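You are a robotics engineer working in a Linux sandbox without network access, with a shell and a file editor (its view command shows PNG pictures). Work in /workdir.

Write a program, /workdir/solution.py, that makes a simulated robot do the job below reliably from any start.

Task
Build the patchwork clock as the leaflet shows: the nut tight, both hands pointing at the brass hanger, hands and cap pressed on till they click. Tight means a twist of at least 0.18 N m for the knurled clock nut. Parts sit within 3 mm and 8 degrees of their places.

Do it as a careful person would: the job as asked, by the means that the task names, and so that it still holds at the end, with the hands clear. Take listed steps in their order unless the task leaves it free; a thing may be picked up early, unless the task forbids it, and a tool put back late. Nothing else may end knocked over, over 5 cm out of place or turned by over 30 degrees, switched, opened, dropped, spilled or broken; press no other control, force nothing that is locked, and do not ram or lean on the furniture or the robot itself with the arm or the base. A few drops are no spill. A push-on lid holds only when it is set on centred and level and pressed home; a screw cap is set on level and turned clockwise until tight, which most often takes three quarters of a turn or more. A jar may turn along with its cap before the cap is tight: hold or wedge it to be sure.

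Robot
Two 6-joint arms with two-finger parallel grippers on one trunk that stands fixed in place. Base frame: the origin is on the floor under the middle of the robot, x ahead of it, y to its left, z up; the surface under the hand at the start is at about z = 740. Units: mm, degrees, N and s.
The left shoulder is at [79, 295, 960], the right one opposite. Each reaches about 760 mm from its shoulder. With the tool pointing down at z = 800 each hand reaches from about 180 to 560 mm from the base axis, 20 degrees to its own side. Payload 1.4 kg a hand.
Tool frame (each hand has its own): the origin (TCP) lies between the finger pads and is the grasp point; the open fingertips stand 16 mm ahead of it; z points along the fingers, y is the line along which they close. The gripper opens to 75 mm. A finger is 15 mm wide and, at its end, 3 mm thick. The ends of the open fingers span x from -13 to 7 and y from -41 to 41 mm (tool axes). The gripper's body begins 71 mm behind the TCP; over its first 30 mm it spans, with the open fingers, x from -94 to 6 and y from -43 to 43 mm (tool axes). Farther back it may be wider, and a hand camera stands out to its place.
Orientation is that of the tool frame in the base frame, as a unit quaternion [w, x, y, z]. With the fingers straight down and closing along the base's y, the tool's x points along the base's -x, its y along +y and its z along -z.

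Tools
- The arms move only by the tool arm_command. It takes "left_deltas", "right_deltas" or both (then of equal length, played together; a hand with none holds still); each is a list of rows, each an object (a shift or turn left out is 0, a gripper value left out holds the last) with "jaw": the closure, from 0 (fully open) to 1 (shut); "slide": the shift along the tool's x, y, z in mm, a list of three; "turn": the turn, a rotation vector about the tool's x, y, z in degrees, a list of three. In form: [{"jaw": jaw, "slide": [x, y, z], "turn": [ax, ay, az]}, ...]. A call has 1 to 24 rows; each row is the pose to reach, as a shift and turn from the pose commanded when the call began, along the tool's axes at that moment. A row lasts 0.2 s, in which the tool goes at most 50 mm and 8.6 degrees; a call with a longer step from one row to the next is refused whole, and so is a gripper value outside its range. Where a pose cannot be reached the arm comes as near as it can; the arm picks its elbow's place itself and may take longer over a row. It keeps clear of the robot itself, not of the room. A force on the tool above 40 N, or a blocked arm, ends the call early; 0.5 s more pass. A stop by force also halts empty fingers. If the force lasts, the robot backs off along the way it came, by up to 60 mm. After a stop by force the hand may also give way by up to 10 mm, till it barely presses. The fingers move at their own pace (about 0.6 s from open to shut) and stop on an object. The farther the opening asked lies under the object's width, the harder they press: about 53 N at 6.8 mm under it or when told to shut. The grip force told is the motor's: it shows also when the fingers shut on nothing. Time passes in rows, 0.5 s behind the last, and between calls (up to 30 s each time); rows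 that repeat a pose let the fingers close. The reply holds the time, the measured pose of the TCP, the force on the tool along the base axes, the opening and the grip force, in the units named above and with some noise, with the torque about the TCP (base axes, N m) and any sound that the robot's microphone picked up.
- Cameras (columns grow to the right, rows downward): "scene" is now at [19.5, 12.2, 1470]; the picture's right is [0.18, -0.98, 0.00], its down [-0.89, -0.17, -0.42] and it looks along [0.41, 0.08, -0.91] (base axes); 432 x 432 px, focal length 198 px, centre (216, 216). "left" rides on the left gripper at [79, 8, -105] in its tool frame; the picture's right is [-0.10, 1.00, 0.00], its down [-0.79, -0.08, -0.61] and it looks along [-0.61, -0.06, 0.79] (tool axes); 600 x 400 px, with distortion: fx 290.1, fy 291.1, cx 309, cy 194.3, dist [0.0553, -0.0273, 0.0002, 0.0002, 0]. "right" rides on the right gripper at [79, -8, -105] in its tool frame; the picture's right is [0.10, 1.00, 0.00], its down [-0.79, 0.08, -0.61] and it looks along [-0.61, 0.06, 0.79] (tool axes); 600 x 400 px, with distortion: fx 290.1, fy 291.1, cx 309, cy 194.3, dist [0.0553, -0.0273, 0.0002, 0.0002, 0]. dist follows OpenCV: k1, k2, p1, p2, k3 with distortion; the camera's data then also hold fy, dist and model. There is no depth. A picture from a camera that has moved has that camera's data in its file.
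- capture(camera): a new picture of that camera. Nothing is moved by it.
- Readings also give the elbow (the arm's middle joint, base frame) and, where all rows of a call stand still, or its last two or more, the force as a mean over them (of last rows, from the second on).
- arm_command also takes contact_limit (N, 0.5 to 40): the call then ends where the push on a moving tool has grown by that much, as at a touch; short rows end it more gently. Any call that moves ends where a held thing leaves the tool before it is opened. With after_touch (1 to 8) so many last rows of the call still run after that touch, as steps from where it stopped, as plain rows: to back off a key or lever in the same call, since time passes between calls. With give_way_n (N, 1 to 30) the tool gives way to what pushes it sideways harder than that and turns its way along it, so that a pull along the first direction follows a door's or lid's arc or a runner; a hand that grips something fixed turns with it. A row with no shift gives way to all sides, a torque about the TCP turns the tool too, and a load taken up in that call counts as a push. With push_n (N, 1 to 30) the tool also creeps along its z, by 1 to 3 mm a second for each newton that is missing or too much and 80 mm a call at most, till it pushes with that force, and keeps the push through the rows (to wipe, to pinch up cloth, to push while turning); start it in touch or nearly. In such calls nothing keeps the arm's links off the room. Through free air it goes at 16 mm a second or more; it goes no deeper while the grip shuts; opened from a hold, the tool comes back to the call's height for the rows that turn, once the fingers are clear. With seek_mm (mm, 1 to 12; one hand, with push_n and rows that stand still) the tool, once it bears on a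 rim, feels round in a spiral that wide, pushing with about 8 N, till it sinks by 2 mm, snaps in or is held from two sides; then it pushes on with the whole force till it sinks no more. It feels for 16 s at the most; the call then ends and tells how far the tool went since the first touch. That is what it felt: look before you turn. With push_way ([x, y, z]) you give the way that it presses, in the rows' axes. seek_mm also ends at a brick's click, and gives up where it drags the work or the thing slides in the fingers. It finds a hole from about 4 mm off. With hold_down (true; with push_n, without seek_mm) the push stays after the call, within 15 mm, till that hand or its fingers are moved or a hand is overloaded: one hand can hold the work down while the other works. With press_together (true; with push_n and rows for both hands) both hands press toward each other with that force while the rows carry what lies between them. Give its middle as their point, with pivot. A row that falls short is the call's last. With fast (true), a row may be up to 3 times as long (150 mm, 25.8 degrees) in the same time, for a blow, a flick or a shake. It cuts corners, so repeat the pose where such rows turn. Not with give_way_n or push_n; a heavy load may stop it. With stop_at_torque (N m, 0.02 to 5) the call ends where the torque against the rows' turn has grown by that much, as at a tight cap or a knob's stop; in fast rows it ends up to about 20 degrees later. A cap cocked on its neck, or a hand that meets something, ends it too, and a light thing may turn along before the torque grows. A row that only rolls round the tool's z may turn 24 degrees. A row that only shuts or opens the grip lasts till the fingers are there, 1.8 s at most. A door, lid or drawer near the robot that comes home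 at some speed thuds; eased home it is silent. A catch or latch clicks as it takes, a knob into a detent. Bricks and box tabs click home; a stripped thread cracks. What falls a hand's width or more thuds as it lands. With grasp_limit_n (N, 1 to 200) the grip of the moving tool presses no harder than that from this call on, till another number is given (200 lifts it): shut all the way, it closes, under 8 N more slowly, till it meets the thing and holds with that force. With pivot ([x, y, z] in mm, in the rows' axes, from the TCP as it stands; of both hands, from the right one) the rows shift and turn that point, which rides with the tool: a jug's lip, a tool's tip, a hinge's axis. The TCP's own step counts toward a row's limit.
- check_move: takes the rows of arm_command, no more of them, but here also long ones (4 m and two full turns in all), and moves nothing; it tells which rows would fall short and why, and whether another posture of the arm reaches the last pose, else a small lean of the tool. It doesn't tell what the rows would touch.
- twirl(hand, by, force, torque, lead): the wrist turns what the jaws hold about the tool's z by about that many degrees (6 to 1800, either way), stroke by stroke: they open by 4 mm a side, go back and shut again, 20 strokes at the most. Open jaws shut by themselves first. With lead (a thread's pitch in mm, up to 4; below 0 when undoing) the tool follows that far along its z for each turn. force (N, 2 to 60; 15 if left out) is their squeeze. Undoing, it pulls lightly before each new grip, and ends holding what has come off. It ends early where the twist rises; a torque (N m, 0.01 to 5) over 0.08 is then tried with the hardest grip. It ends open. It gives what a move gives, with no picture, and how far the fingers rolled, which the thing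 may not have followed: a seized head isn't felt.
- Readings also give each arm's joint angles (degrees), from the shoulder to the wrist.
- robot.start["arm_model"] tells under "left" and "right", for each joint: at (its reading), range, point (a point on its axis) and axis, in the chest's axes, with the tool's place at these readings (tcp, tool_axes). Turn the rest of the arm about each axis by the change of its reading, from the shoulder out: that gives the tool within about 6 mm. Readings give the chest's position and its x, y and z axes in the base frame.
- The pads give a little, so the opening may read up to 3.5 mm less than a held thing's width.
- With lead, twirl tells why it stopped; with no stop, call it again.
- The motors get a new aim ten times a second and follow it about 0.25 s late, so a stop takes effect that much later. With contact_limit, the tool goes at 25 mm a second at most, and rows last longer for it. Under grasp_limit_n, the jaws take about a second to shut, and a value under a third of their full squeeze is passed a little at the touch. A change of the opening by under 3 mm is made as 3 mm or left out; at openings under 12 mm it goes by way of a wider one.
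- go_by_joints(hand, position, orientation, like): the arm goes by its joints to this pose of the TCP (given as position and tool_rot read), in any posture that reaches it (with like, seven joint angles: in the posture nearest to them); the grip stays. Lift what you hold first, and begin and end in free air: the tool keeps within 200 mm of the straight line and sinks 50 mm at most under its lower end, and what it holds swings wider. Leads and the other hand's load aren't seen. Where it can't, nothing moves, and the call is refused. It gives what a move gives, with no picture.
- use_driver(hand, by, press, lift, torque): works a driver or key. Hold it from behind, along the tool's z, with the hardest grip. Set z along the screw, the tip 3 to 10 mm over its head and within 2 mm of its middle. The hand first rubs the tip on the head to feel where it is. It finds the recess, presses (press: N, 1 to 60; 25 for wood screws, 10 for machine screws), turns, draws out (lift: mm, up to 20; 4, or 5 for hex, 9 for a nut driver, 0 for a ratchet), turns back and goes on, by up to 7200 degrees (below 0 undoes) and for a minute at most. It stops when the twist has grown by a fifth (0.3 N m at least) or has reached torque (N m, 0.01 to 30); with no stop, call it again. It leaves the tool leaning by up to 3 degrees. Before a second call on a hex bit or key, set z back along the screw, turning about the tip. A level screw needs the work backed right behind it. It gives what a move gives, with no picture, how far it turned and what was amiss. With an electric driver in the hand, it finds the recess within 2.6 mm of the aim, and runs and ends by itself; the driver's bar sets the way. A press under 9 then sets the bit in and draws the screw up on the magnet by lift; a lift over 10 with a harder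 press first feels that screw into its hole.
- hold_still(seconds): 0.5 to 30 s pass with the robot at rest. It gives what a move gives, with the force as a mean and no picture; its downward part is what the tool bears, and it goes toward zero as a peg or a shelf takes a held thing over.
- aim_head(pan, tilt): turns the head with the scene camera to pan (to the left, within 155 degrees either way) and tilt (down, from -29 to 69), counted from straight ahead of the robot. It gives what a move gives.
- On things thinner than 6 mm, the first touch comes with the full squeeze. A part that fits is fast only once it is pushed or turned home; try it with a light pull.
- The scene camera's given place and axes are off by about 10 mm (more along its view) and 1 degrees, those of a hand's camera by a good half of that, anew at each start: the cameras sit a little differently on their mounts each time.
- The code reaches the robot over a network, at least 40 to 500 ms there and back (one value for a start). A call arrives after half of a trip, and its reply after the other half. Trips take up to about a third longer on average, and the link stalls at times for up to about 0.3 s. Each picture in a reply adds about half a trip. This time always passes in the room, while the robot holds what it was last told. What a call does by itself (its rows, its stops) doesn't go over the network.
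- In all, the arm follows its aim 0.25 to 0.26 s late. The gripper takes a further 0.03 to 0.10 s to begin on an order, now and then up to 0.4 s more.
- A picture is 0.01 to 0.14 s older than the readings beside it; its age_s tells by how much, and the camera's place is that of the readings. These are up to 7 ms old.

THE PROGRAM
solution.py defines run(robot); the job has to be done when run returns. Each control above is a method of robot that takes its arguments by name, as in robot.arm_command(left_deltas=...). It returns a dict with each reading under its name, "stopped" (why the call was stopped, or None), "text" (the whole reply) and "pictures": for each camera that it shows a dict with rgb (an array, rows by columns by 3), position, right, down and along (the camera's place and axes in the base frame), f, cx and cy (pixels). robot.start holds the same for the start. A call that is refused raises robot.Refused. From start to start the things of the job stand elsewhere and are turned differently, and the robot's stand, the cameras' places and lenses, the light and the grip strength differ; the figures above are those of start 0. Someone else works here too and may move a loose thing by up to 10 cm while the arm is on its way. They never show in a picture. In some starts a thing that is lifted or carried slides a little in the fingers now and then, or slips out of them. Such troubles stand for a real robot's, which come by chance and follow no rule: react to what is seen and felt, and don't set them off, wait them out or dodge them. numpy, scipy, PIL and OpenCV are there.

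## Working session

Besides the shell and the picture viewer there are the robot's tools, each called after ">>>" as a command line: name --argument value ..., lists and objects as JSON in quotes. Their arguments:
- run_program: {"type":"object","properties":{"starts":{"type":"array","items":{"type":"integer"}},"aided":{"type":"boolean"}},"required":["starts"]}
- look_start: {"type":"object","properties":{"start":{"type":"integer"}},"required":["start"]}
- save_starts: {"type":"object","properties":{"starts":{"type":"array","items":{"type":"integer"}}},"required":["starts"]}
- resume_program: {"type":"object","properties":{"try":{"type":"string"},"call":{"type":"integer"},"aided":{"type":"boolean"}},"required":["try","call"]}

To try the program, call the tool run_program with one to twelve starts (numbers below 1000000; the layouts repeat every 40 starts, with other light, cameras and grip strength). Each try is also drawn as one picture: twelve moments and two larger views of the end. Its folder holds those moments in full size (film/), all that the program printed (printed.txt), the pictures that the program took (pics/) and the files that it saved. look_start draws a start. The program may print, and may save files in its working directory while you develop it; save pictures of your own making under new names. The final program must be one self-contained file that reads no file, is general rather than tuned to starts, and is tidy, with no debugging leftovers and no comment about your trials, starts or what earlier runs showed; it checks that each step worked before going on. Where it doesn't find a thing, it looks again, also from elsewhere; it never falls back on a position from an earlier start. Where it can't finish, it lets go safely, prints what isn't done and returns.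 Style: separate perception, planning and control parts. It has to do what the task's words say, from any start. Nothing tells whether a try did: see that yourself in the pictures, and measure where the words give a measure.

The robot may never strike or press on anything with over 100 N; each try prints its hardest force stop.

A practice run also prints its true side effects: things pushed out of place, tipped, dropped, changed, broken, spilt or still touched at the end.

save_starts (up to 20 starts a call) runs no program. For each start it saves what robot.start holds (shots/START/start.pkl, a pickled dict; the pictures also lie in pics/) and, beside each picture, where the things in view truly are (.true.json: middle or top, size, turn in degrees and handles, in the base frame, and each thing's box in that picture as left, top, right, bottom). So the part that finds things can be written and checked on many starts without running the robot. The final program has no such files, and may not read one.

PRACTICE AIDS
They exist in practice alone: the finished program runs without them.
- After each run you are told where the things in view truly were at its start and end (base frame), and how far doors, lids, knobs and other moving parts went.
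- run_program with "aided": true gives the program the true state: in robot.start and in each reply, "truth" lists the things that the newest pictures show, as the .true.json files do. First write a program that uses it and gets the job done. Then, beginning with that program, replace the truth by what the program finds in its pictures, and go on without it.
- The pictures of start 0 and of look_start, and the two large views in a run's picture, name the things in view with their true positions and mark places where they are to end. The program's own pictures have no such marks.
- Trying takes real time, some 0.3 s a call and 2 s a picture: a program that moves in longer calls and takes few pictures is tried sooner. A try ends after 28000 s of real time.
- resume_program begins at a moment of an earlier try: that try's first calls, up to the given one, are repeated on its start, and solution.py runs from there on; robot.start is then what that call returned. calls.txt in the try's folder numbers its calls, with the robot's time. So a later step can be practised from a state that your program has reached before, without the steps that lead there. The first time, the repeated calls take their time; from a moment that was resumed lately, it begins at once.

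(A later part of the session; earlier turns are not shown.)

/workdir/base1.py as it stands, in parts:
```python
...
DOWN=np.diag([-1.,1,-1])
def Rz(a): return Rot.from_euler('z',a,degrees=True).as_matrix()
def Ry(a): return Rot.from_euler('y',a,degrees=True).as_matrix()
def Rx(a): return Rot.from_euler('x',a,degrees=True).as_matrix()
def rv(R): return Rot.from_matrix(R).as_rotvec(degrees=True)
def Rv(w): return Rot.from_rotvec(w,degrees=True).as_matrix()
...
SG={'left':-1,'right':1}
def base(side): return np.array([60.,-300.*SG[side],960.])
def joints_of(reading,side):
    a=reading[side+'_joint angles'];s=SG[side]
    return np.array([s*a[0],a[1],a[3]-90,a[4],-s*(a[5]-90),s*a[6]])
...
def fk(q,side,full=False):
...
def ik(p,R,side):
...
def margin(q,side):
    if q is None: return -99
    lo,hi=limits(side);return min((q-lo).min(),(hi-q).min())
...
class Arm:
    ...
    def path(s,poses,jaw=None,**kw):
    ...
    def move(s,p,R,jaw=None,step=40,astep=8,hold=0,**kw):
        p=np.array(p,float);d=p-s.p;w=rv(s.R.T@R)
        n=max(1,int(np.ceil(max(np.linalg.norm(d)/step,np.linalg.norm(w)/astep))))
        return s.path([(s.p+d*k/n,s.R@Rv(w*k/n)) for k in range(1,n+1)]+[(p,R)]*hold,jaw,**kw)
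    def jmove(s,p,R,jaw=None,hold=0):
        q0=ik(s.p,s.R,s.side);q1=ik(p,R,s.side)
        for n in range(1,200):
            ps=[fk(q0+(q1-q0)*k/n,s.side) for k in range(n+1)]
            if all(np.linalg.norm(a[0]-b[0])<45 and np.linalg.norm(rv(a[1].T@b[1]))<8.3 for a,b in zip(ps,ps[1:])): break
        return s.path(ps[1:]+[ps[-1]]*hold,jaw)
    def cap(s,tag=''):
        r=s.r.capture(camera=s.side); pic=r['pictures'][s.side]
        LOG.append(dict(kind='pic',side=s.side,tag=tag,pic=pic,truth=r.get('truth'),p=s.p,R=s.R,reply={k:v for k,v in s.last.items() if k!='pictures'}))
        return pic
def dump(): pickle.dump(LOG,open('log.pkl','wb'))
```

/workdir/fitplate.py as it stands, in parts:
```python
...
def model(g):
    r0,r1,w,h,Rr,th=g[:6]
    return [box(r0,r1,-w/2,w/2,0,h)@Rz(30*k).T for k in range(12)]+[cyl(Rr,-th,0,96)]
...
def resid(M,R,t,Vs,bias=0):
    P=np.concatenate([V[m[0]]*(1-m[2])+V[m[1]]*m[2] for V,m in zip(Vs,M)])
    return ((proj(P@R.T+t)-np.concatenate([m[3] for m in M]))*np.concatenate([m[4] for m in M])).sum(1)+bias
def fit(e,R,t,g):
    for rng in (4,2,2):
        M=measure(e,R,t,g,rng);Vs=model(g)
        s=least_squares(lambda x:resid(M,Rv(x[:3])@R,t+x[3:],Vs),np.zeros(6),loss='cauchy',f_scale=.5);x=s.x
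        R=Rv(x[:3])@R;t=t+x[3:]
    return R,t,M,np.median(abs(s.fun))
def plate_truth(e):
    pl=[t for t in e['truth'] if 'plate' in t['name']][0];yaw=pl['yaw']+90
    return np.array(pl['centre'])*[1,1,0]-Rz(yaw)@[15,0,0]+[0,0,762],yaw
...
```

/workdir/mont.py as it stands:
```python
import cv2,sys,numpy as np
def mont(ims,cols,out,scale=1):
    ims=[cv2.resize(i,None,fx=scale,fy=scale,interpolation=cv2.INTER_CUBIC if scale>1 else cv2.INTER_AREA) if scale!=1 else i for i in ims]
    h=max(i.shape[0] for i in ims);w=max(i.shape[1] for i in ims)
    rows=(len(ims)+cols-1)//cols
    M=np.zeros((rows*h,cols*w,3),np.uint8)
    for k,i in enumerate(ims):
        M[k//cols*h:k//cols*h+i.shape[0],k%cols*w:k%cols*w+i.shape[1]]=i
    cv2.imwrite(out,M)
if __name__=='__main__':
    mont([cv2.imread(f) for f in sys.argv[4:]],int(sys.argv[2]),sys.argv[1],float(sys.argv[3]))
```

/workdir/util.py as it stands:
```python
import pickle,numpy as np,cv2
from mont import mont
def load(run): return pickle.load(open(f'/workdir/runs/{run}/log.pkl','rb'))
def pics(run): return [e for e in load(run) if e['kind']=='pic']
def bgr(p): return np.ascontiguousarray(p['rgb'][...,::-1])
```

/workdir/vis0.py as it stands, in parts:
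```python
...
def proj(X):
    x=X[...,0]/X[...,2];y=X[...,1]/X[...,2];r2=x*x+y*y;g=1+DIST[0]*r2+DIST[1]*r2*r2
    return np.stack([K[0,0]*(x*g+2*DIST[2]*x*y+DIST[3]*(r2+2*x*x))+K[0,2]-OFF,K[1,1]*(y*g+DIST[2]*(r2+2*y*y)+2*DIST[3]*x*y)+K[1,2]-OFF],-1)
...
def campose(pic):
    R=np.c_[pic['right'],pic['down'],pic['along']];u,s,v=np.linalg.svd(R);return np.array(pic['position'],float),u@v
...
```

View /workdir/tmp/m.png

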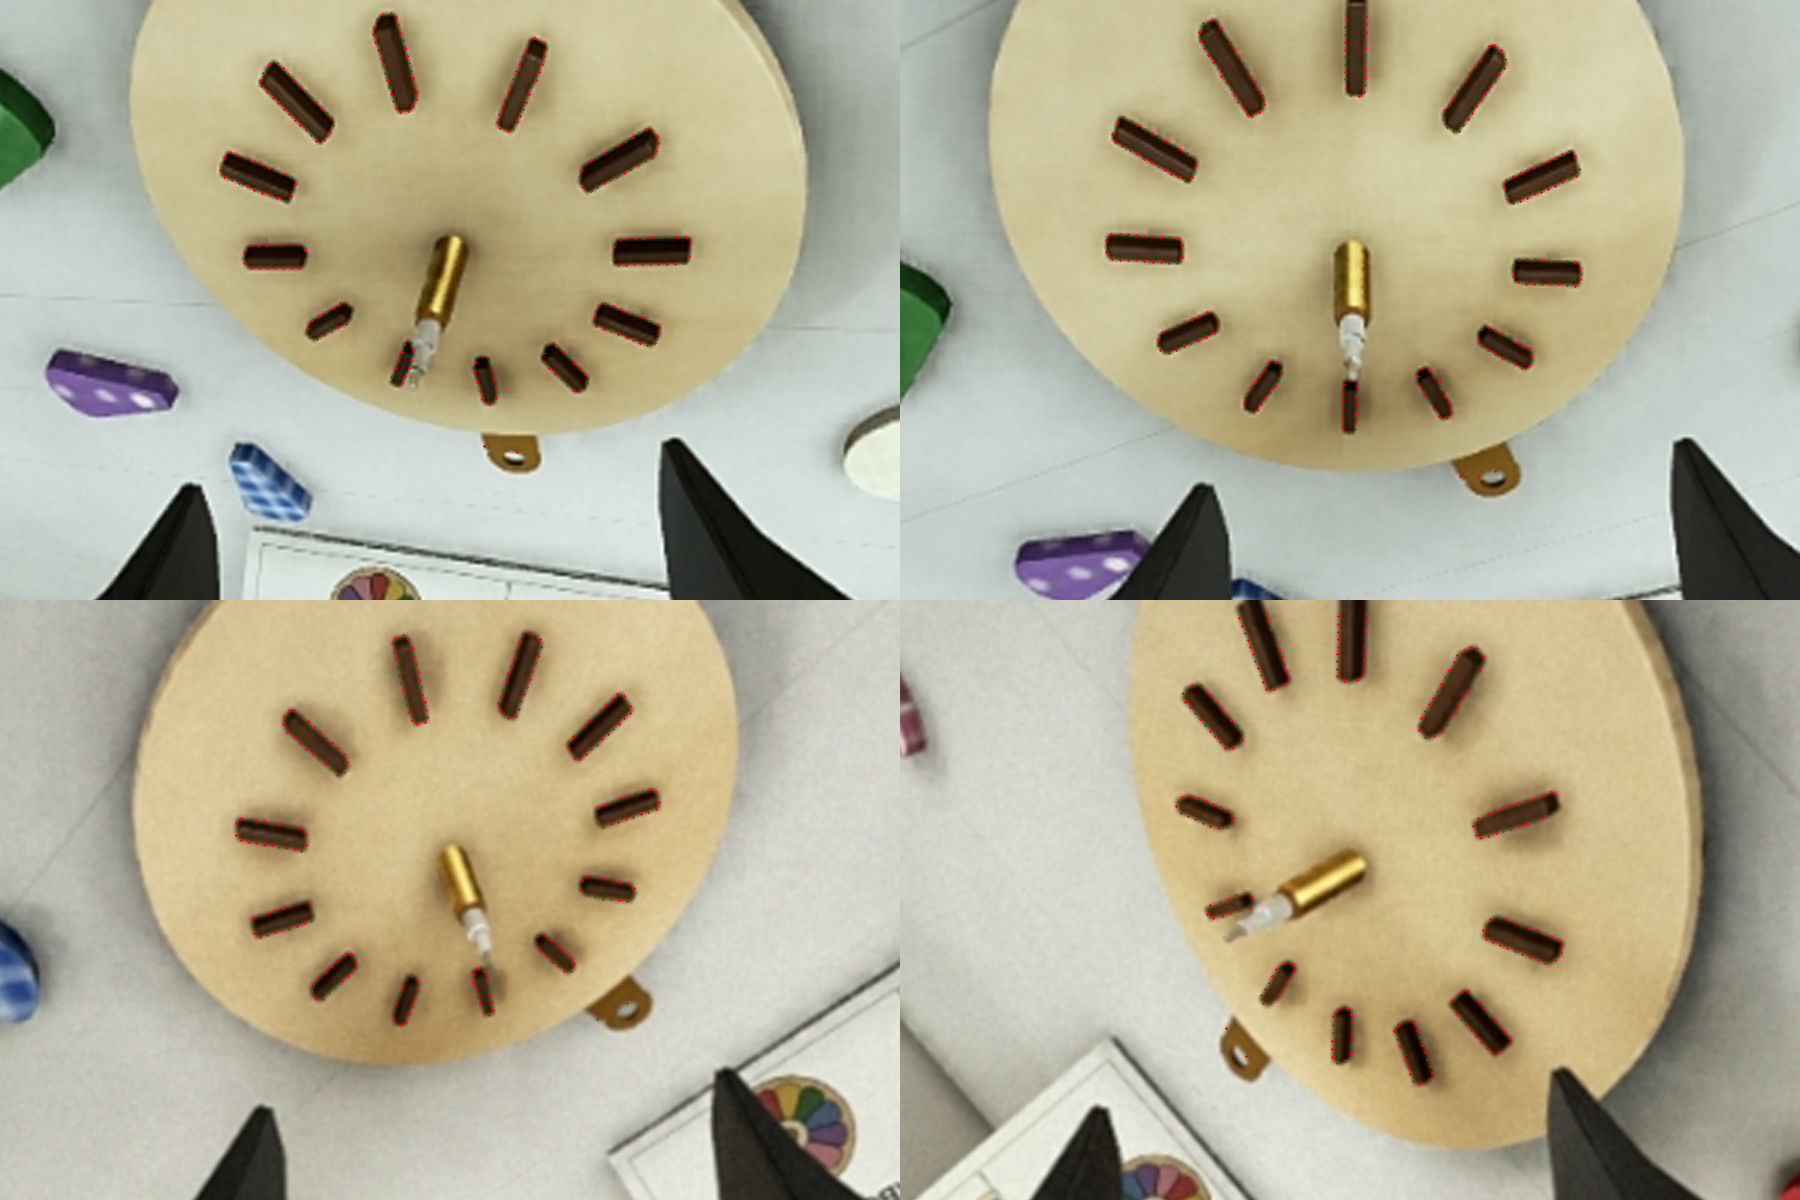

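```bash
cd /workdir; cat > an2.py <<'E'
from fitplate import *
G,V=pickle.load(open('tmp/plate.pkl','rb'))
# rectified rim radius
rs=np.arange(75,100,.25);out=[]
for e,R,t,M,err in V[::4]:
    rgb=e['pic']['rgb'].astype(np.float32);ch=rgb[...,0]-rgb[...,2];rr=[]
    for a in np.radians(np.arange(0,360,10)):
        P=np.c_[rs*np.cos(a),rs*np.sin(a),0*rs];u=proj(P@R.T+t)
        if u[:,1].min()<3 or (R@[np.cos(a),np.sin(a),0])@t<0: continue
        v=map_coordinates(ch,[u[:,1],u[:,0]],order=1);rr.append(rs[2+(v[:-4]-v[4:]).argmax()])
    out.append(np.median(rr))
print(out)
sc=94/np.median(out);G[:4]*=sc;G[5]=7
V=[[v[0],*fit(v[0],v[1],v[2]*sc,G)] for v in V]
from scipy.sparse import lil_matrix
for it in range(3):
    def f(x):
        g=G.copy();g[[0,1,2,3,5]]=x[:5];Vs=model(g)
        return np.concatenate([resid(v[3],Rv(x[6+6*i:9+6*i])@v[1],v[2]+x[9+6*i:12+6*i],Vs,0*x[5]) for i,v in enumerate(V)])
    ns=[sum(len(m[0]) for m in v[3]) for v in V];S=lil_matrix((sum(ns),6+6*len(V)),dtype=int);S[:,:6]=1;o=0
    for i,n in enumerate(ns): S[o:o+n,6+6*i:12+6*i]=1;o+=n
    s=least_squares(f,np.r_[G[[0,1,2,3,5]],np.zeros(1+6*len(V))],jac_sparsity=S,loss='soft_l1',f_scale=.3,x_scale='jac',max_nfev=15)
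    G[[0,1,2,3,5]]=s.x[:5];print(G,s.x[5],np.median(abs(s.fun)))
    V=[[v[0],*fit(v[0],v[1],v[2],G)] for v in V]
pickle.dump((G,V),open('tmp/plate2.pkl','wb'))
E
python3 an2.py
cat > an3.py <<'E'
from fitplate import *
G,V=pickle.load(open('tmp/plate2.pkl','rb'))
def mount(side):
    s=-SG[side];R=np.array([[-0.10*s,1,0],[-.79,-.08*s,-.61],[-.61,-.06*s,.79]]).T
    u,_,v=np.linalg.svd(R);return np.array([79,8*s,-105.]),u@v
ms=[]
for e,R,t,M,err in V:
    pc,Rc=campose(e['pic']);p,Rt=fk(joints_of(e['reply'],'left'),'left');ms.append(np.r_[Rt.T@(pc-e['reply']['left_position']),rv(Rt.T@Rc)])
ms=np.array(ms);print(np.median(ms,0),ms.std(0));mp,mR=np.median(ms,0)[:3],Rv(np.median(ms,0)[3:]);print(mR.T.round(4).tolist())
for grp in (V[:17],V[17:]):
    D=[]
    for e,R,t,M,err in grp:
        pc,Rc=campose(e['pic']);Rt=Rc@mR.T;q=ik(pc-Rt@mp,Rt,'left');qc=ik(e['p'],e['R'],'left')
        D.append((q,qc,R,t))
    c,yaw=plate_truth(grp[0][0])
    def torque(q):
        p,R,P,A=fk(q,'left',True)
        ms=[(1.3,(P[1]+P[2])/2,1),(1.0,(P[2]+P[3])/2,2),(.45,P[3]*.3+.7*P[4],3),(.4,P[4]+R[:,2]*20,4),(.8,P[4]+R@[15,0,85],5)]
        return np.array([sum(A[j]@np.cross(x-P[j],[0,0,-9.81*m])/1000 for m,x,k in ms if k>=j) for j in range(6)])
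    TQ=[torque(d[0]) for d in D]
    def f(x,mode):
        out=[]
        for (q,qc,R,t),tq in zip(D,TQ):
            dq=x[:6].copy()
            if mode>0: dq+=x[13:19]*tq
            if mode>1: dq+=x[19:25]*np.tanh(tq/.05)
            if mode>2: dq+=x[25:31]*np.clip((qc-q)/.4,-1,1)
            p,Rt=fk(q+dq,'left');pc=p+Rt@(mp+x[6:9]);Rc=Rt@mR@Rv(x[9:12])
            out.append(np.r_[Rc.T@(c+[0,0,x[12]]-pc)-t,rv(Rc.T@Rz(yaw)@R.T)*3])
        return np.r_[np.ravel(out),x[13:]*.3]
    for mode in range(4):
        s=least_squares(f,np.zeros(31),args=(mode,),loss='soft_l1');r=s.fun[:-18].reshape(-1,6)
        print(mode,'rms',r.std(0)/[1,1,1,3,3,3],'\n  off',s.x[:6],'mount',s.x[6:12],'z',s.x[12].round(1),'\n  ',s.x[13:19],s.x[19:25],s.x[25:])
E
python3 an3.py
```

```text
[np.float64(83.75), np.float64(83.75), np.float64(83.5), np.float64(84.0), np.float64(83.625), np.float64(84.25), np.float64(83.25), np.float64(83.5), np.float64(83.625), np.float64(84.0)]
[47.49 66.98  4.    5.35 94.    7.52] 0.0 0.11511105309050987
[47.49 66.98  4.    5.36 94.    7.53] 0.0 0.11455727518593
[47.49 66.98  4.    5.36 94.    7.53] 0.0 0.11446177344259914
[  79.4     7.34 -105.28  -28.46  -31.38   91.74] [0.62 0.55 0.35 0.1  0.13 0.14]
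[[-0.0971, 0.9953, 0.0001], [-0.7869, -0.0767, -0.6124], [-0.6095, -0.0595, 0.7906]]
0 rms [0.63 0.85 0.69 0.16 0.19 0.17] 
  off [-0.33 -0.61  1.2  -1.62  0.32  0.92] mount [-1.01  2.39 -4.52 -0.65 -0.81  1.37] z 2.0 
   [0. 0. 0. 0. 0. 0.] [0. 0. 0. 0. 0. 0.] [0. 0. 0. 0. 0. 0.]
1 rms [0.55 0.71 0.72 0.16 0.15 0.13] 
  off [-0.36 -0.93  0.67 -1.42  0.34  2.52] mount [-0.81 -1.03 -5.39 -0.67  0.19  0.07] z 3.5 
   [ 0.    0.05  0.06 -0.02 -0.24  2.42] [0. 0. 0. 0. 0. 0.] [0. 0. 0. 0. 0. 0.]
2 rms [0.52 0.67 0.71 0.16 0.15 0.14] 
  off [-0.38 -0.91  0.67 -1.43  0.36  3.05] mount [-0.79 -2.21 -5.27 -0.68  0.52 -0.36] z 3.4 
   [ 0.    0.05  0.07 -0.04 -0.84 -0.22] [0.   0.   0.   0.02 0.15 0.24] [0. 0. 0. 0. 0. 0.]
3 rms [0.43 0.54 0.41 0.14 0.13 0.13] 
  off [-0.38 -0.66  0.43 -1.25  0.37 -0.7 ] mount [-1.22  5.84 -7.27 -0.72 -1.78  2.59] z 5.3 
   [ 0.    0.04  0.06 -0.16 -0.68 -0.45] [ 0.   -0.   -0.    0.02  0.08  0.15] [-0.2  -0.03 -0.08 -0.09 -0.08 -0.06]
0 rms [0.54 0.66 0.58 0.24 0.18 0.21] 
  off [-1.33 -0.24  0.73 -1.48  2.5   2.5 ] mount [ 4.79 -5.   -7.29  0.11  0.23 -0.12] z -0.3 
   [0. 0. 0. 0. 0. 0.] [0. 0. 0. 0. 0. 0.] [0. 0. 0. 0. 0. 0.]
1 rms [0.56 0.6  0.54 0.25 0.15 0.19] 
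  off [-1.33 -0.58 -0.17 -1.2   2.5   2.  ] mount [ 4.72 -3.84 -7.73  0.1  -0.07  0.27] z 1.6 
   [-0.    0.04  0.12  0.14 -0.15  2.26] [0. 0. 0. 0. 0. 0.] [0. 0. 0. 0. 0. 0.]
2 rms [0.57 0.61 0.55 0.25 0.15 0.18] 
  off [-1.33 -0.56 -0.14 -1.16  2.49  0.33] mount [ 4.58 -0.1  -7.89  0.1  -1.09  1.59] z 1.9 
   [ 0.    0.04  0.1   0.1  -0.09 -0.21] [ 0.    0.    0.    0.03 -0.02  0.22] [0. 0. 0. 0. 0. 0.]
3 rms [0.5  0.44 0.38 0.23 0.11 0.18] 
  off [-1.34 -0.49 -0.15 -1.07  2.53  4.11] mount [ 4.72 -8.56 -9.37  0.12  1.23 -1.45] z 3.4 
   [-0.    0.04  0.08 -0.01  0.15 -0.17] [ 0.    0.    0.    0.05 -0.01  0.07] [-0.15 -0.04 -0.05 -0.07  0.01 -0.08]
```

```bash
cd /workdir; cat base1.py > solution.py; cat >> solution.py <<'E'
def run(robot):
    th=robot.start['truth']
    c=np.array([t for t in th if 'plate' in t['name']][0]['centre'])
    L=Arm(robot,'left');Rr=Arm(robot,'right')
    Rr.jmove(np.array([280,-400,960.]),DOWN)
    p=np.array([380,250,830.]);R=Rz(-10)@Ry(-5)@DOWN
    L.jmove(p+[0,0,60],R);L.jmove(p,R,hold=2)
    q0=ik(p,R,'left')
    for k in range(4):
        L.path([fk(q0,'left')]*3)
    for a in list(np.arange(0,3.01,.25))+list(np.arange(3,-3.01,-.25))+list(np.arange(-3,0.01,.25))+[2,2,2,-2,-2,-2,2,-2,0]:
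        L.path([fk(q0+a,'left')]*1)
    for A in (L,Rr):
        A.jmove(np.array([300,-300.*SG[A.side],900.]),Ry(15)@DOWN,hold=1)
        for j in (0,.2,.4,.6,.8,.9,1,0):
            A.path([(A.p,A.R)]*4,jaw=j);A.cap('jaw')
    rng=np.random.default_rng(0)
    def look(A,c,n,tag,lo=150,hi=200,zmin=790):
        side=A.side;k=0
        while k<n:
            az=np.degrees(np.arctan2(*(c-base(side))[1::-1]))
            R=Rz(az)@Ry(-rng.uniform(-25,45))@Rx(rng.uniform(-15,15))@Rz(rng.uniform(-110,110))@DOWN
            look=np.array([-0.35,0,0.93])
            cam=c-R@look*rng.uniform(lo,hi)
            p=cam-R@[79,0,-105]
            if min((p+R@[0,y,16])[2] for y in (-41,41))<zmin or cam[2]<850 or margin(ik(p,R,side),side)<5: continue
            if margin(ik(p+[0,0,50],R,side),side)<2: continue
            q0=ik(A.p+[0,0,50],A.R,side);q1=ik(p+[0,0,50],R,side)
            if min(fk(q0+(q1-q0)*t,side)[0][2] for t in np.linspace(0,1,20))<zmin+30: continue
            A.move(A.p+[0,0,50],A.R);A.jmove(p+[0,0,50],R);A.move(p,R,hold=2);A.cap(tag);k+=1
    look(L,np.array([413,385,745.]),4,'med',170,200,775)
    look(L,np.array([319,345,745.]),4,'nut',170,200,775)
    look(L,np.array([364,242,745.]),4,'petal',170,200,775)
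    L.move(L.p+[0,0,70],L.R)
    look(L,np.array([380,75,800.]),5,'shaft',150,200,835)
    L.jmove(np.array([280,400,960.]),DOWN)
    look(Rr,np.array([230,-236,745.]),4,'hour',170,200,775)
    look(Rr,np.array([350,-270,745.]),6,'min',170,220,775)
    Rr.move(Rr.p+[0,0,70],Rr.R)
    look(Rr,np.array([380,75,770.]),8,'plate',200,300,845)
    Rr.move(Rr.p+[0,0,50],Rr.R)
    dump()
E
```

```text
(no output)
```

>>> run_program --starts '[7]' --aided true

```text
start 7: the program crashed; ended at 61 s after 62 calls; force stops 0; side effects: none; picture: runs/005_start7/film.png
truly, at the start (base frame, mm): clock back plate middle [395.0, 75.0, 777.0], turned -90.0 degrees; red fabric petal middle [364.0, 242.0, 746.0], turned 121.0 degrees; yellow fabric petal middle [265.0, 241.0, 746.0], turned 11.0 degrees; green fabric petal middle [308.0, -185.0, 746.0], turned -2.0 degrees; blue fabric petal middle [214.0, 539.0, 746.0], turned -158.0 degrees; purple fabric petal middle [196.0, 109.0, 746.0], turned 51.0 degrees; pink fabric petal middle [557.0, -175.0, 746.0], turned 39.0 degrees; red fabric petal middle [211.0, 321.0, 746.0], turned -95.0 degrees; yellow fabric petal middle [456.0, -434.0, 746.0], turned -57.0 degrees; green fabric petal middle [435.0, 480.0, 746.0], turned 29.0 degrees; blue fabric petal middle [291.0, -73.0, 746.0], turned -45.0 degrees; purple fabric petal middle [575.0, -289.0, 746.0], turned 53.0 degrees; pink fabric petal middle [255.0, 430.0, 746.0], turned -141.0 degrees; centre medallion middle [413.0, 385.0, 744.0], turned -135.0 degrees; knurled clock nut middle [319.0, 345.0, 744.0], turned -4.0 degrees; short hour hand middle [230.0, -236.0, 743.0], turned -57.0 degrees
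truly, at the end (base frame, mm): clock back plate middle [395.0, 75.0, 777.0], turned -90.0 degrees; red fabric petal middle [364.0, 242.0, 746.0], turned 121.0 degrees; yellow fabric petal middle [265.0, 241.0, 746.0], turned 11.0 degrees; green fabric petal middle [308.0, -185.0, 746.0], turned -2.0 degrees; purple fabric petal middle [196.0, 109.0, 746.0], turned 51.0 degrees; pink fabric petal middle [557.0, -175.0, 746.0], turned 39.0 degrees; red fabric petal middle [211.0, 321.0, 746.0], turned -95.0 degrees; yellow fabric petal middle [456.0, -434.0, 746.0], turned -57.0 degrees; green fabric petal middle [435.0, 480.0, 746.0], turned 29.0 degrees; blue fabric petal middle [291.0, -73.0, 746.0], turned -45.0 degrees; purple fabric petal middle [575.0, -289.0, 746.0], turned 53.0 degrees; pink fabric petal middle [255.0, 430.0, 746.0], turned -141.0 degrees; centre medallion middle [413.0, 385.0, 744.0], turned -135.0 degrees; knurled clock nut middle [319.0, 345.0, 744.0], turned -4.0 degrees; short hour hand middle [230.0, -236.0, 743.0], turned -57.0 degrees; long minute hand middle [311.0, -327.0, 743.0], turned 115.0 degrees
Traceback (most recent call last):
  File "solution.py", line 90, in run
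    L.path([fk(q0+a,'left')]*1)
    ~~~~~~^^^^^^^^^^^^^^^^^^^^^
  File "solution.py", line 59, in path
    s.last=s.r.arm_command(**{s.side+'_deltas':rows},**kw)
           ~~~~~~~~~~~~~~~^^^^^^^^^^^^^^^^^^^^^^^^^^^^^^^^
Refused: row 1 steps farther than a row can; nothing moved
```

```bash
cd /workdir; python3 -c "
from util import *
from base1 import *
L=[e for e in load('005_start7') if e['kind']=='move']
q0=ik(np.array([380,250,830.]),Rz(-10)@Ry(-5)@DOWN,'left')
for e in L[2:67]:
    q=joints_of(e['reply'],'left');qc=ik(e['p'],e['R'],'left')
    print(e['reply']['clock'],'%.2f'%(qc-q0)[0],q-q0,e['reply']['left_wrist_force'])
P=pics('005_start7')
print([(e['tag'],e['reply'][e['side']+'_grip_width']) for e in P[:16]])
mont([bgr(e['pic'])[100:400,50:550] for e in P[:7]+P[8:10]],3,'tmp/m.png',1.2)
"
```

```text
Traceback (most recent call last):
  File "<string>", line 4, in <module>
    L=[e for e in load('005_start7') if e['kind']=='move']
                  ~~~~^^^^^^^^^^^^^^
  File "/workdir/util.py", line 3, in load
    def load(run): return pickle.load(open(f'/workdir/runs/{run}/log.pkl','rb'))
                                      ~~~~^^^^^^^^^^^^^^^^^^^^^^^^^^^^^^^^^^^^^
FileNotFoundError: [Errno 2] No such file or directory: '/workdir/runs/005_start7/log.pkl'
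```

View /workdir/tmp/m.png

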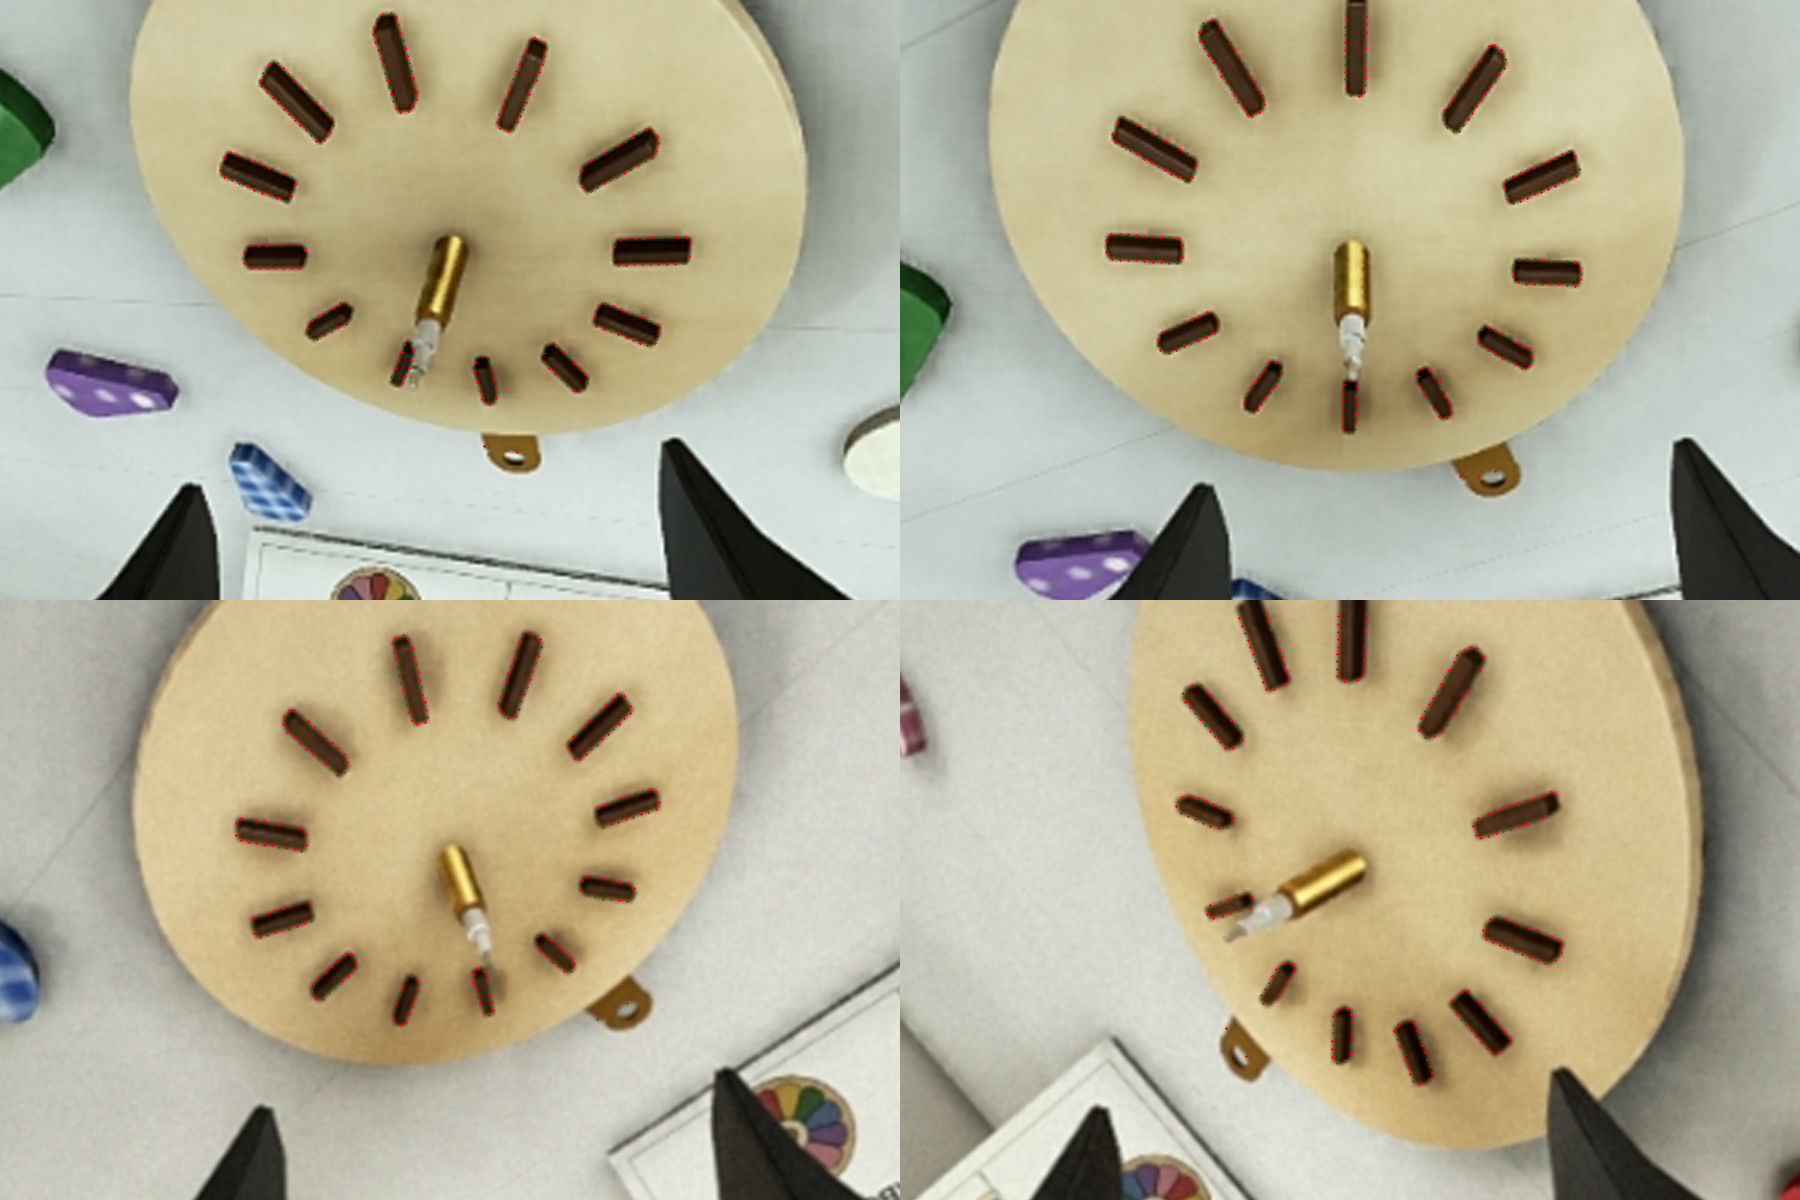

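```bash
cd /workdir; sed -i "s/L.path(\[fk(q0+a,'left')\]\*1)/L.jmove(*fk(q0+a,'left'))/" solution.py; sed -i 's/^def run(robot):/def run(robot):\n    try: run_(robot)\n    finally: dump()\ndef run_(robot):/' solution.py; rm tmp/m.png
```

```text
(no output)
```

>>> run_program --starts '[7]'

```text
start 7: the program crashed; ended at 0 s after 0 calls; force stops 0; side effects: none; picture: runs/006_start7/film.png
truly, at the start (base frame, mm): clock back plate middle [395.0, 75.0, 777.0], turned -90.0 degrees; red fabric petal middle [364.0, 242.0, 746.0], turned 121.0 degrees; yellow fabric petal middle [265.0, 241.0, 746.0], turned 11.0 degrees; green fabric petal middle [308.0, -185.0, 746.0], turned -2.0 degrees; blue fabric petal middle [214.0, 539.0, 746.0], turned -158.0 degrees; purple fabric petal middle [196.0, 109.0, 746.0], turned 51.0 degrees; pink fabric petal middle [557.0, -175.0, 746.0], turned 39.0 degrees; red fabric petal middle [211.0, 321.0, 746.0], turned -95.0 degrees; yellow fabric petal middle [456.0, -434.0, 746.0], turned -57.0 degrees; green fabric petal middle [435.0, 480.0, 746.0], turned 29.0 degrees; blue fabric petal middle [291.0, -73.0, 746.0], turned -45.0 degrees; purple fabric petal middle [575.0, -289.0, 746.0], turned 53.0 degrees; pink fabric petal middle [255.0, 430.0, 746.0], turned -141.0 degrees; centre medallion middle [413.0, 385.0, 744.0], turned -135.0 degrees; knurled clock nut middle [319.0, 345.0, 744.0], turned -4.0 degrees; short hour hand middle [230.0, -236.0, 743.0], turned -57.0 degrees
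truly, at the end (base frame, mm): clock back plate middle [395.0, 75.0, 777.0], turned -90.0 degrees; red fabric petal middle [364.0, 242.0, 746.0], turned 121.0 degrees; yellow fabric petal middle [265.0, 241.0, 746.0], turned 11.0 degrees; green fabric petal middle [308.0, -185.0, 746.0], turned -2.0 degrees; blue fabric petal middle [214.0, 539.0, 746.0], turned -158.0 degrees; purple fabric petal middle [196.0, 109.0, 746.0], turned 51.0 degrees; pink fabric petal middle [557.0, -175.0, 746.0], turned 39.0 degrees; red fabric petal middle [211.0, 321.0, 746.0], turned -95.0 degrees; yellow fabric petal middle [456.0, -434.0, 746.0], turned -57.0 degrees; green fabric petal middle [435.0, 480.0, 746.0], turned 29.0 degrees; blue fabric petal middle [291.0, -73.0, 746.0], turned -45.0 degrees; purple fabric petal middle [575.0, -289.0, 746.0], turned 53.0 degrees; pink fabric petal middle [255.0, 430.0, 746.0], turned -141.0 degrees; centre medallion middle [413.0, 385.0, 744.0], turned -135.0 degrees; knurled clock nut middle [319.0, 345.0, 744.0], turned -4.0 degrees; short hour hand middle [230.0, -236.0, 743.0], turned -57.0 degrees
Traceback (most recent call last):
  File "solution.py", line 80, in run
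    try: run_(robot)
         ~~~~^^^^^^^
  File "solution.py", line 83, in run_
    th=robot.start['truth']
       ~~~~~~~~~~~^^^^^^^^^
KeyError: 'truth'
```

>>> run_program --starts '[7]' --aided true

```text
start 7: the program ran to its end; ended at 304 s after 246 calls; force stops 0; side effects: none; picture: runs/007_start7/film.png
truly, at the start (base frame, mm): clock back plate middle [395.0, 75.0, 777.0], turned -90.0 degrees; red fabric petal middle [364.0, 242.0, 746.0], turned 121.0 degrees; yellow fabric petal middle [265.0, 241.0, 746.0], turned 11.0 degrees; green fabric petal middle [308.0, -185.0, 746.0], turned -2.0 degrees; blue fabric petal middle [214.0, 539.0, 746.0], turned -158.0 degrees; purple fabric petal middle [196.0, 109.0, 746.0], turned 51.0 degrees; pink fabric petal middle [557.0, -175.0, 746.0], turned 39.0 degrees; red fabric petal middle [211.0, 321.0, 746.0], turned -95.0 degrees; yellow fabric petal middle [456.0, -434.0, 746.0], turned -57.0 degrees; green fabric petal middle [435.0, 480.0, 746.0], turned 29.0 degrees; blue fabric petal middle [291.0, -73.0, 746.0], turned -45.0 degrees; purple fabric petal middle [575.0, -289.0, 746.0], turned 53.0 degrees; pink fabric petal middle [255.0, 430.0, 746.0], turned -141.0 degrees; centre medallion middle [413.0, 385.0, 744.0], turned -135.0 degrees; knurled clock nut middle [319.0, 345.0, 744.0], turned -4.0 degrees; short hour hand middle [230.0, -236.0, 743.0], turned -57.0 degrees
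truly, at the end (base frame, mm): clock back plate middle [395.0, 75.0, 777.0], turned -90.0 degrees; red fabric petal middle [364.0, 242.0, 746.0], turned 121.0 degrees; yellow fabric petal middle [265.0, 241.0, 746.0], turned 11.0 degrees; green fabric petal middle [308.0, -185.0, 746.0], turned -2.0 degrees; blue fabric petal middle [214.0, 539.0, 746.0], turned -158.0 degrees; purple fabric petal middle [196.0, 109.0, 746.0], turned 51.0 degrees; pink fabric petal middle [557.0, -175.0, 746.0], turned 39.0 degrees; red fabric petal middle [211.0, 321.0, 746.0], turned -95.0 degrees; green fabric petal middle [435.0, 480.0, 746.0], turned 29.0 degrees; blue fabric petal middle [291.0, -73.0, 746.0], turned -45.0 degrees; pink fabric petal middle [255.0, 430.0, 746.0], turned -141.0 degrees; centre medallion middle [413.0, 385.0, 744.0], turned -135.0 degrees; knurled clock nut middle [319.0, 345.0, 744.0], turned -4.0 degrees; short hour hand middle [230.0, -236.0, 743.0], turned -57.0 degrees; clock leaflet middle [697.0, 212.0, 873.0], turned -90.0 degrees
```

```bash
cd /workdir; python3 -c "
from util import *
from base1 import *
L=[e for e in load('007_start7') if e['kind']=='move']
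q0=ik(np.array([380,250,830.]),Rz(-10)@Ry(-5)@DOWN,'left')
for e in L[2:67]:
    q=joints_of(e['reply'],'left');qc=ik(e['p'],e['R'],'left')
    print(e['reply']['clock'],'%.2f'%(qc-q0)[0],q-q0,e['reply']['left_wrist_force'])
P=pics('007_start7')
print([(e['tag'],e['reply'][e['side']+'_grip_width']) for e in P[:16]])
mont([bgr(e['pic'])[100:400,50:550] for e in P[:7]+P[8:10]],3,'tmp/m.png',1.2)
"
```

```text
5.3 0.00 [-0.13 -0.68 -0.58  0.85  0.49 -0.42] [0.5, -0.8, 1.2]
6.6 0.00 [-0.13 -0.68 -0.58  0.85  0.49 -0.42] [1.0, -0.5, 2.2]
7.9 0.00 [-0.13 -0.68 -0.58  0.85  0.49 -0.42] [0.2, -0.8, 2.1]
9.2 0.00 [-0.13 -0.68 -0.58  0.85  0.49 -0.42] [1.2, -0.6, 2.0]
10.5 0.00 [-0.13 -0.58 -0.58  0.85  0.49 -0.42] [-0.5, -1.5, 1.6]
11.4 0.00 [-0.13 -0.58 -0.58  0.75  0.49 -0.42] [0.8, -0.9, 1.7]
12.3 0.25 [-0.03 -0.58 -0.38  0.55  0.49 -0.22] [1.2, 0.0, 3.2]
13.2 0.50 [ 0.17 -0.58  0.02  0.55  0.59 -0.12] [0.6, -0.8, 2.1]
14.1 0.75 [ 0.37 -0.18  0.02  0.65  0.69  0.08] [-0.7, -0.7, 2.9]
15.0 1.00 [ 0.67 -0.18  0.72  0.65  0.69  0.58] [0.6, -0.8, 2.6]
15.9 1.25 [0.87 0.22 0.82 0.65 0.79 0.58] [0.7, -0.7, 1.6]
17.0 1.50 [1.07 0.42 0.92 0.95 0.79 1.18] [0.0, -0.8, 2.3]
17.9 1.75 [1.47 0.72 1.12 1.15 0.99 1.28] [-0.2, -1.1, 2.3]
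18.8 2.00 [1.57 1.02 1.32 1.45 1.39 1.28] [-0.3, -0.6, 2.9]
19.9 2.25 [1.97 1.12 1.72 1.55 1.49 1.88] [-0.1, -0.7, 1.3]
20.9 2.50 [2.27 1.32 2.12 1.65 1.59 1.98] [-0.2, -0.6, 1.5]
21.8 2.75 [2.27 1.72 2.42 1.85 2.09 2.28] [0.2, -1.3, 1.5]
22.7 3.00 [2.57 1.82 2.72 2.05 2.39 2.28] [-1.1, -1.2, 2.8]
23.6 3.00 [2.67 2.02 2.72 2.25 2.39 2.38] [-0.1, -1.5, 2.9]
24.5 2.75 [2.67 2.12 2.72 2.35 2.39 2.48] [-1.2, -1.1, 1.3]
25.4 2.50 [2.47 2.02 2.72 2.25 2.39 2.48] [-1.0, 0.2, 1.5]
26.4 2.25 [2.37 2.02 2.72 2.25 2.29 2.48] [-1.8, 1.2, 0.5]
27.3 2.00 [2.27 2.02 2.72 2.25 2.29 2.48] [-3.2, 1.1, 0.1]
28.2 1.75 [2.17 2.02 2.72 2.15 2.19 2.48] [-1.8, 2.3, -1.4]
29.1 1.50 [1.87 2.02 2.62 1.95 2.19 1.98] [-2.3, 1.1, -1.2]
30.1 1.25 [1.67 2.02 2.22 1.65 1.99 1.78] [-0.1, 0.4, -1.1]
31.0 1.00 [1.57 2.02 1.92 1.55 1.69 1.78] [-2.4, 1.2, -2.2]
32.0 0.75 [1.07 1.92 1.62 1.35 1.49 1.48] [-1.4, 1.0, -3.0]
32.9 0.50 [0.97 1.92 1.62 1.05 1.09 1.18] [-0.5, 0.5, -3.6]
33.8 0.25 [0.77 1.82 1.32 0.95 0.79 1.08] [0.7, 1.1, -3.1]
34.7 0.00 [0.37 1.12 1.22 0.45 0.59 0.48] [0.3, 0.7, -2.8]
35.6 -0.25 [0.27 0.92 1.02 0.15 0.39 0.38] [0.4, 1.1, -2.6]
36.5 -0.50 [-0.03  0.82  0.42 -0.05  0.09  0.18] [-0.7, 0.8, -2.3]
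37.4 -0.75 [-0.33  0.52  0.42 -0.35 -0.11 -0.02] [0.7, 0.7, -3.1]
38.3 -1.00 [-0.53  0.42  0.12 -0.55 -0.41 -0.12] [-0.7, 1.7, -4.0]
39.2 -1.25 [-0.83  0.12 -0.08 -0.65 -0.71 -0.72] [0.1, 2.3, -4.1]
40.1 -1.50 [-1.03 -0.18 -0.08 -1.05 -0.91 -0.82] [-0.6, 1.4, -2.5]
41.1 -1.75 [-1.43 -0.48 -0.38 -1.15 -1.01 -1.02] [0.3, 0.2, -1.8]
42.0 -2.00 [-1.63 -0.68 -0.48 -1.55 -1.31 -1.12] [-0.4, 1.4, -3.1]
42.9 -2.25 [-1.83 -0.88 -0.98 -1.65 -1.51 -1.72] [-0.5, 0.9, -3.3]
43.8 -2.50 [-2.03 -1.18 -1.08 -1.85 -1.81 -2.02] [0.5, 1.4, -3.6]
44.8 -2.75 [-2.33 -1.38 -1.58 -1.95 -2.01 -2.32] [0.9, -0.1, -3.7]
45.8 -3.00 [-2.73 -1.58 -2.08 -2.25 -2.21 -2.52] [-0.3, 2.0, -3.1]
46.7 -3.00 [-2.73 -1.78 -2.08 -2.45 -2.31 -2.52] [1.0, -0.1, -2.0]
47.6 -2.75 [-2.63 -1.78 -2.08 -2.35 -2.31 -2.52] [1.2, -0.3, -2.0]
48.5 -2.50 [-2.53 -1.78 -2.08 -2.35 -2.21 -2.52] [2.3, -0.9, -0.6]
49.4 -2.25 [-2.43 -1.78 -2.08 -2.35 -2.11 -2.42] [2.4, -1.5, -0.3]
50.3 -2.00 [-2.33 -1.78 -2.08 -2.35 -2.11 -2.42] [2.8, -1.3, 0.1]
51.4 -1.75 [-2.13 -1.78 -1.78 -2.35 -2.11 -2.32] [3.8, -1.6, 0.7]
52.3 -1.50 [-1.83 -1.78 -1.68 -2.35 -2.01 -2.22] [2.5, -1.1, -0.5]
53.2 -1.25 [-1.53 -1.68 -1.68 -2.15 -2.01 -1.72] [2.0, -1.0, 0.5]
54.1 -1.00 [-1.43 -1.68 -0.98 -1.85 -1.61 -1.72] [-0.4, -1.2, 1.0]
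55.2 -0.75 [-1.13 -1.68 -0.38 -1.75 -1.41 -1.42] [0.1, -1.1, 1.9]
56.1 -0.50 [-0.93 -1.68 -0.38 -1.35 -1.11 -1.02] [1.0, -0.8, 2.0]
57.0 -0.25 [-0.53 -1.68 -0.18 -1.25 -1.01 -0.72] [0.1, -0.5, 2.8]
57.9 0.00 [-0.33 -1.28 -0.08 -0.95 -0.71 -0.62] [0.3, -0.8, 2.1]
58.8 2.00 [1.77 0.82 1.82 0.95 0.79 0.98] [-0.3, -0.9, 1.2]
59.7 2.00 [1.87 0.82 1.92 1.35 1.39 1.38] [0.0, -0.4, 2.8]
60.6 2.00 [1.87 0.82 2.02 1.35 1.39 1.38] [0.3, -0.7, 2.3]
61.7 -2.00 [-1.73 -1.08 -0.48 -1.25 -1.01 -0.92] [0.1, -0.4, -1.5]
62.6 -2.00 [-1.73 -1.28 -0.68 -1.65 -1.31 -1.42] [-0.4, 0.9, -2.8]
63.5 -2.00 [-1.83 -1.28 -0.68 -1.65 -1.31 -1.42] [-0.8, 1.6, -3.0]
64.6 2.00 [1.57 0.82 1.92 0.95 0.79 0.88] [-0.4, -0.7, 1.3]
65.7 -2.00 [-1.63 -0.98 -0.58 -1.05 -1.01 -0.82] [-0.2, 1.0, -1.4]
66.6 0.00 [-0.53 -1.08 -0.18 -1.25 -0.81 -0.82] [1.4, -1.4, 1.7]
[('jaw', 75.1), ('jaw', 59.8), ('jaw', 44.9), ('jaw', 29.9), ('jaw', 15.0), ('jaw', 8.2), ('jaw', 0.0), ('jaw', 75.1), ('jaw', 75.1), ('jaw', 59.8), ('jaw', 44.9), ('jaw', 29.9), ('jaw', 15.0), ('jaw', 8.2), ('jaw', 0.0), ('jaw', 75.1)]
```

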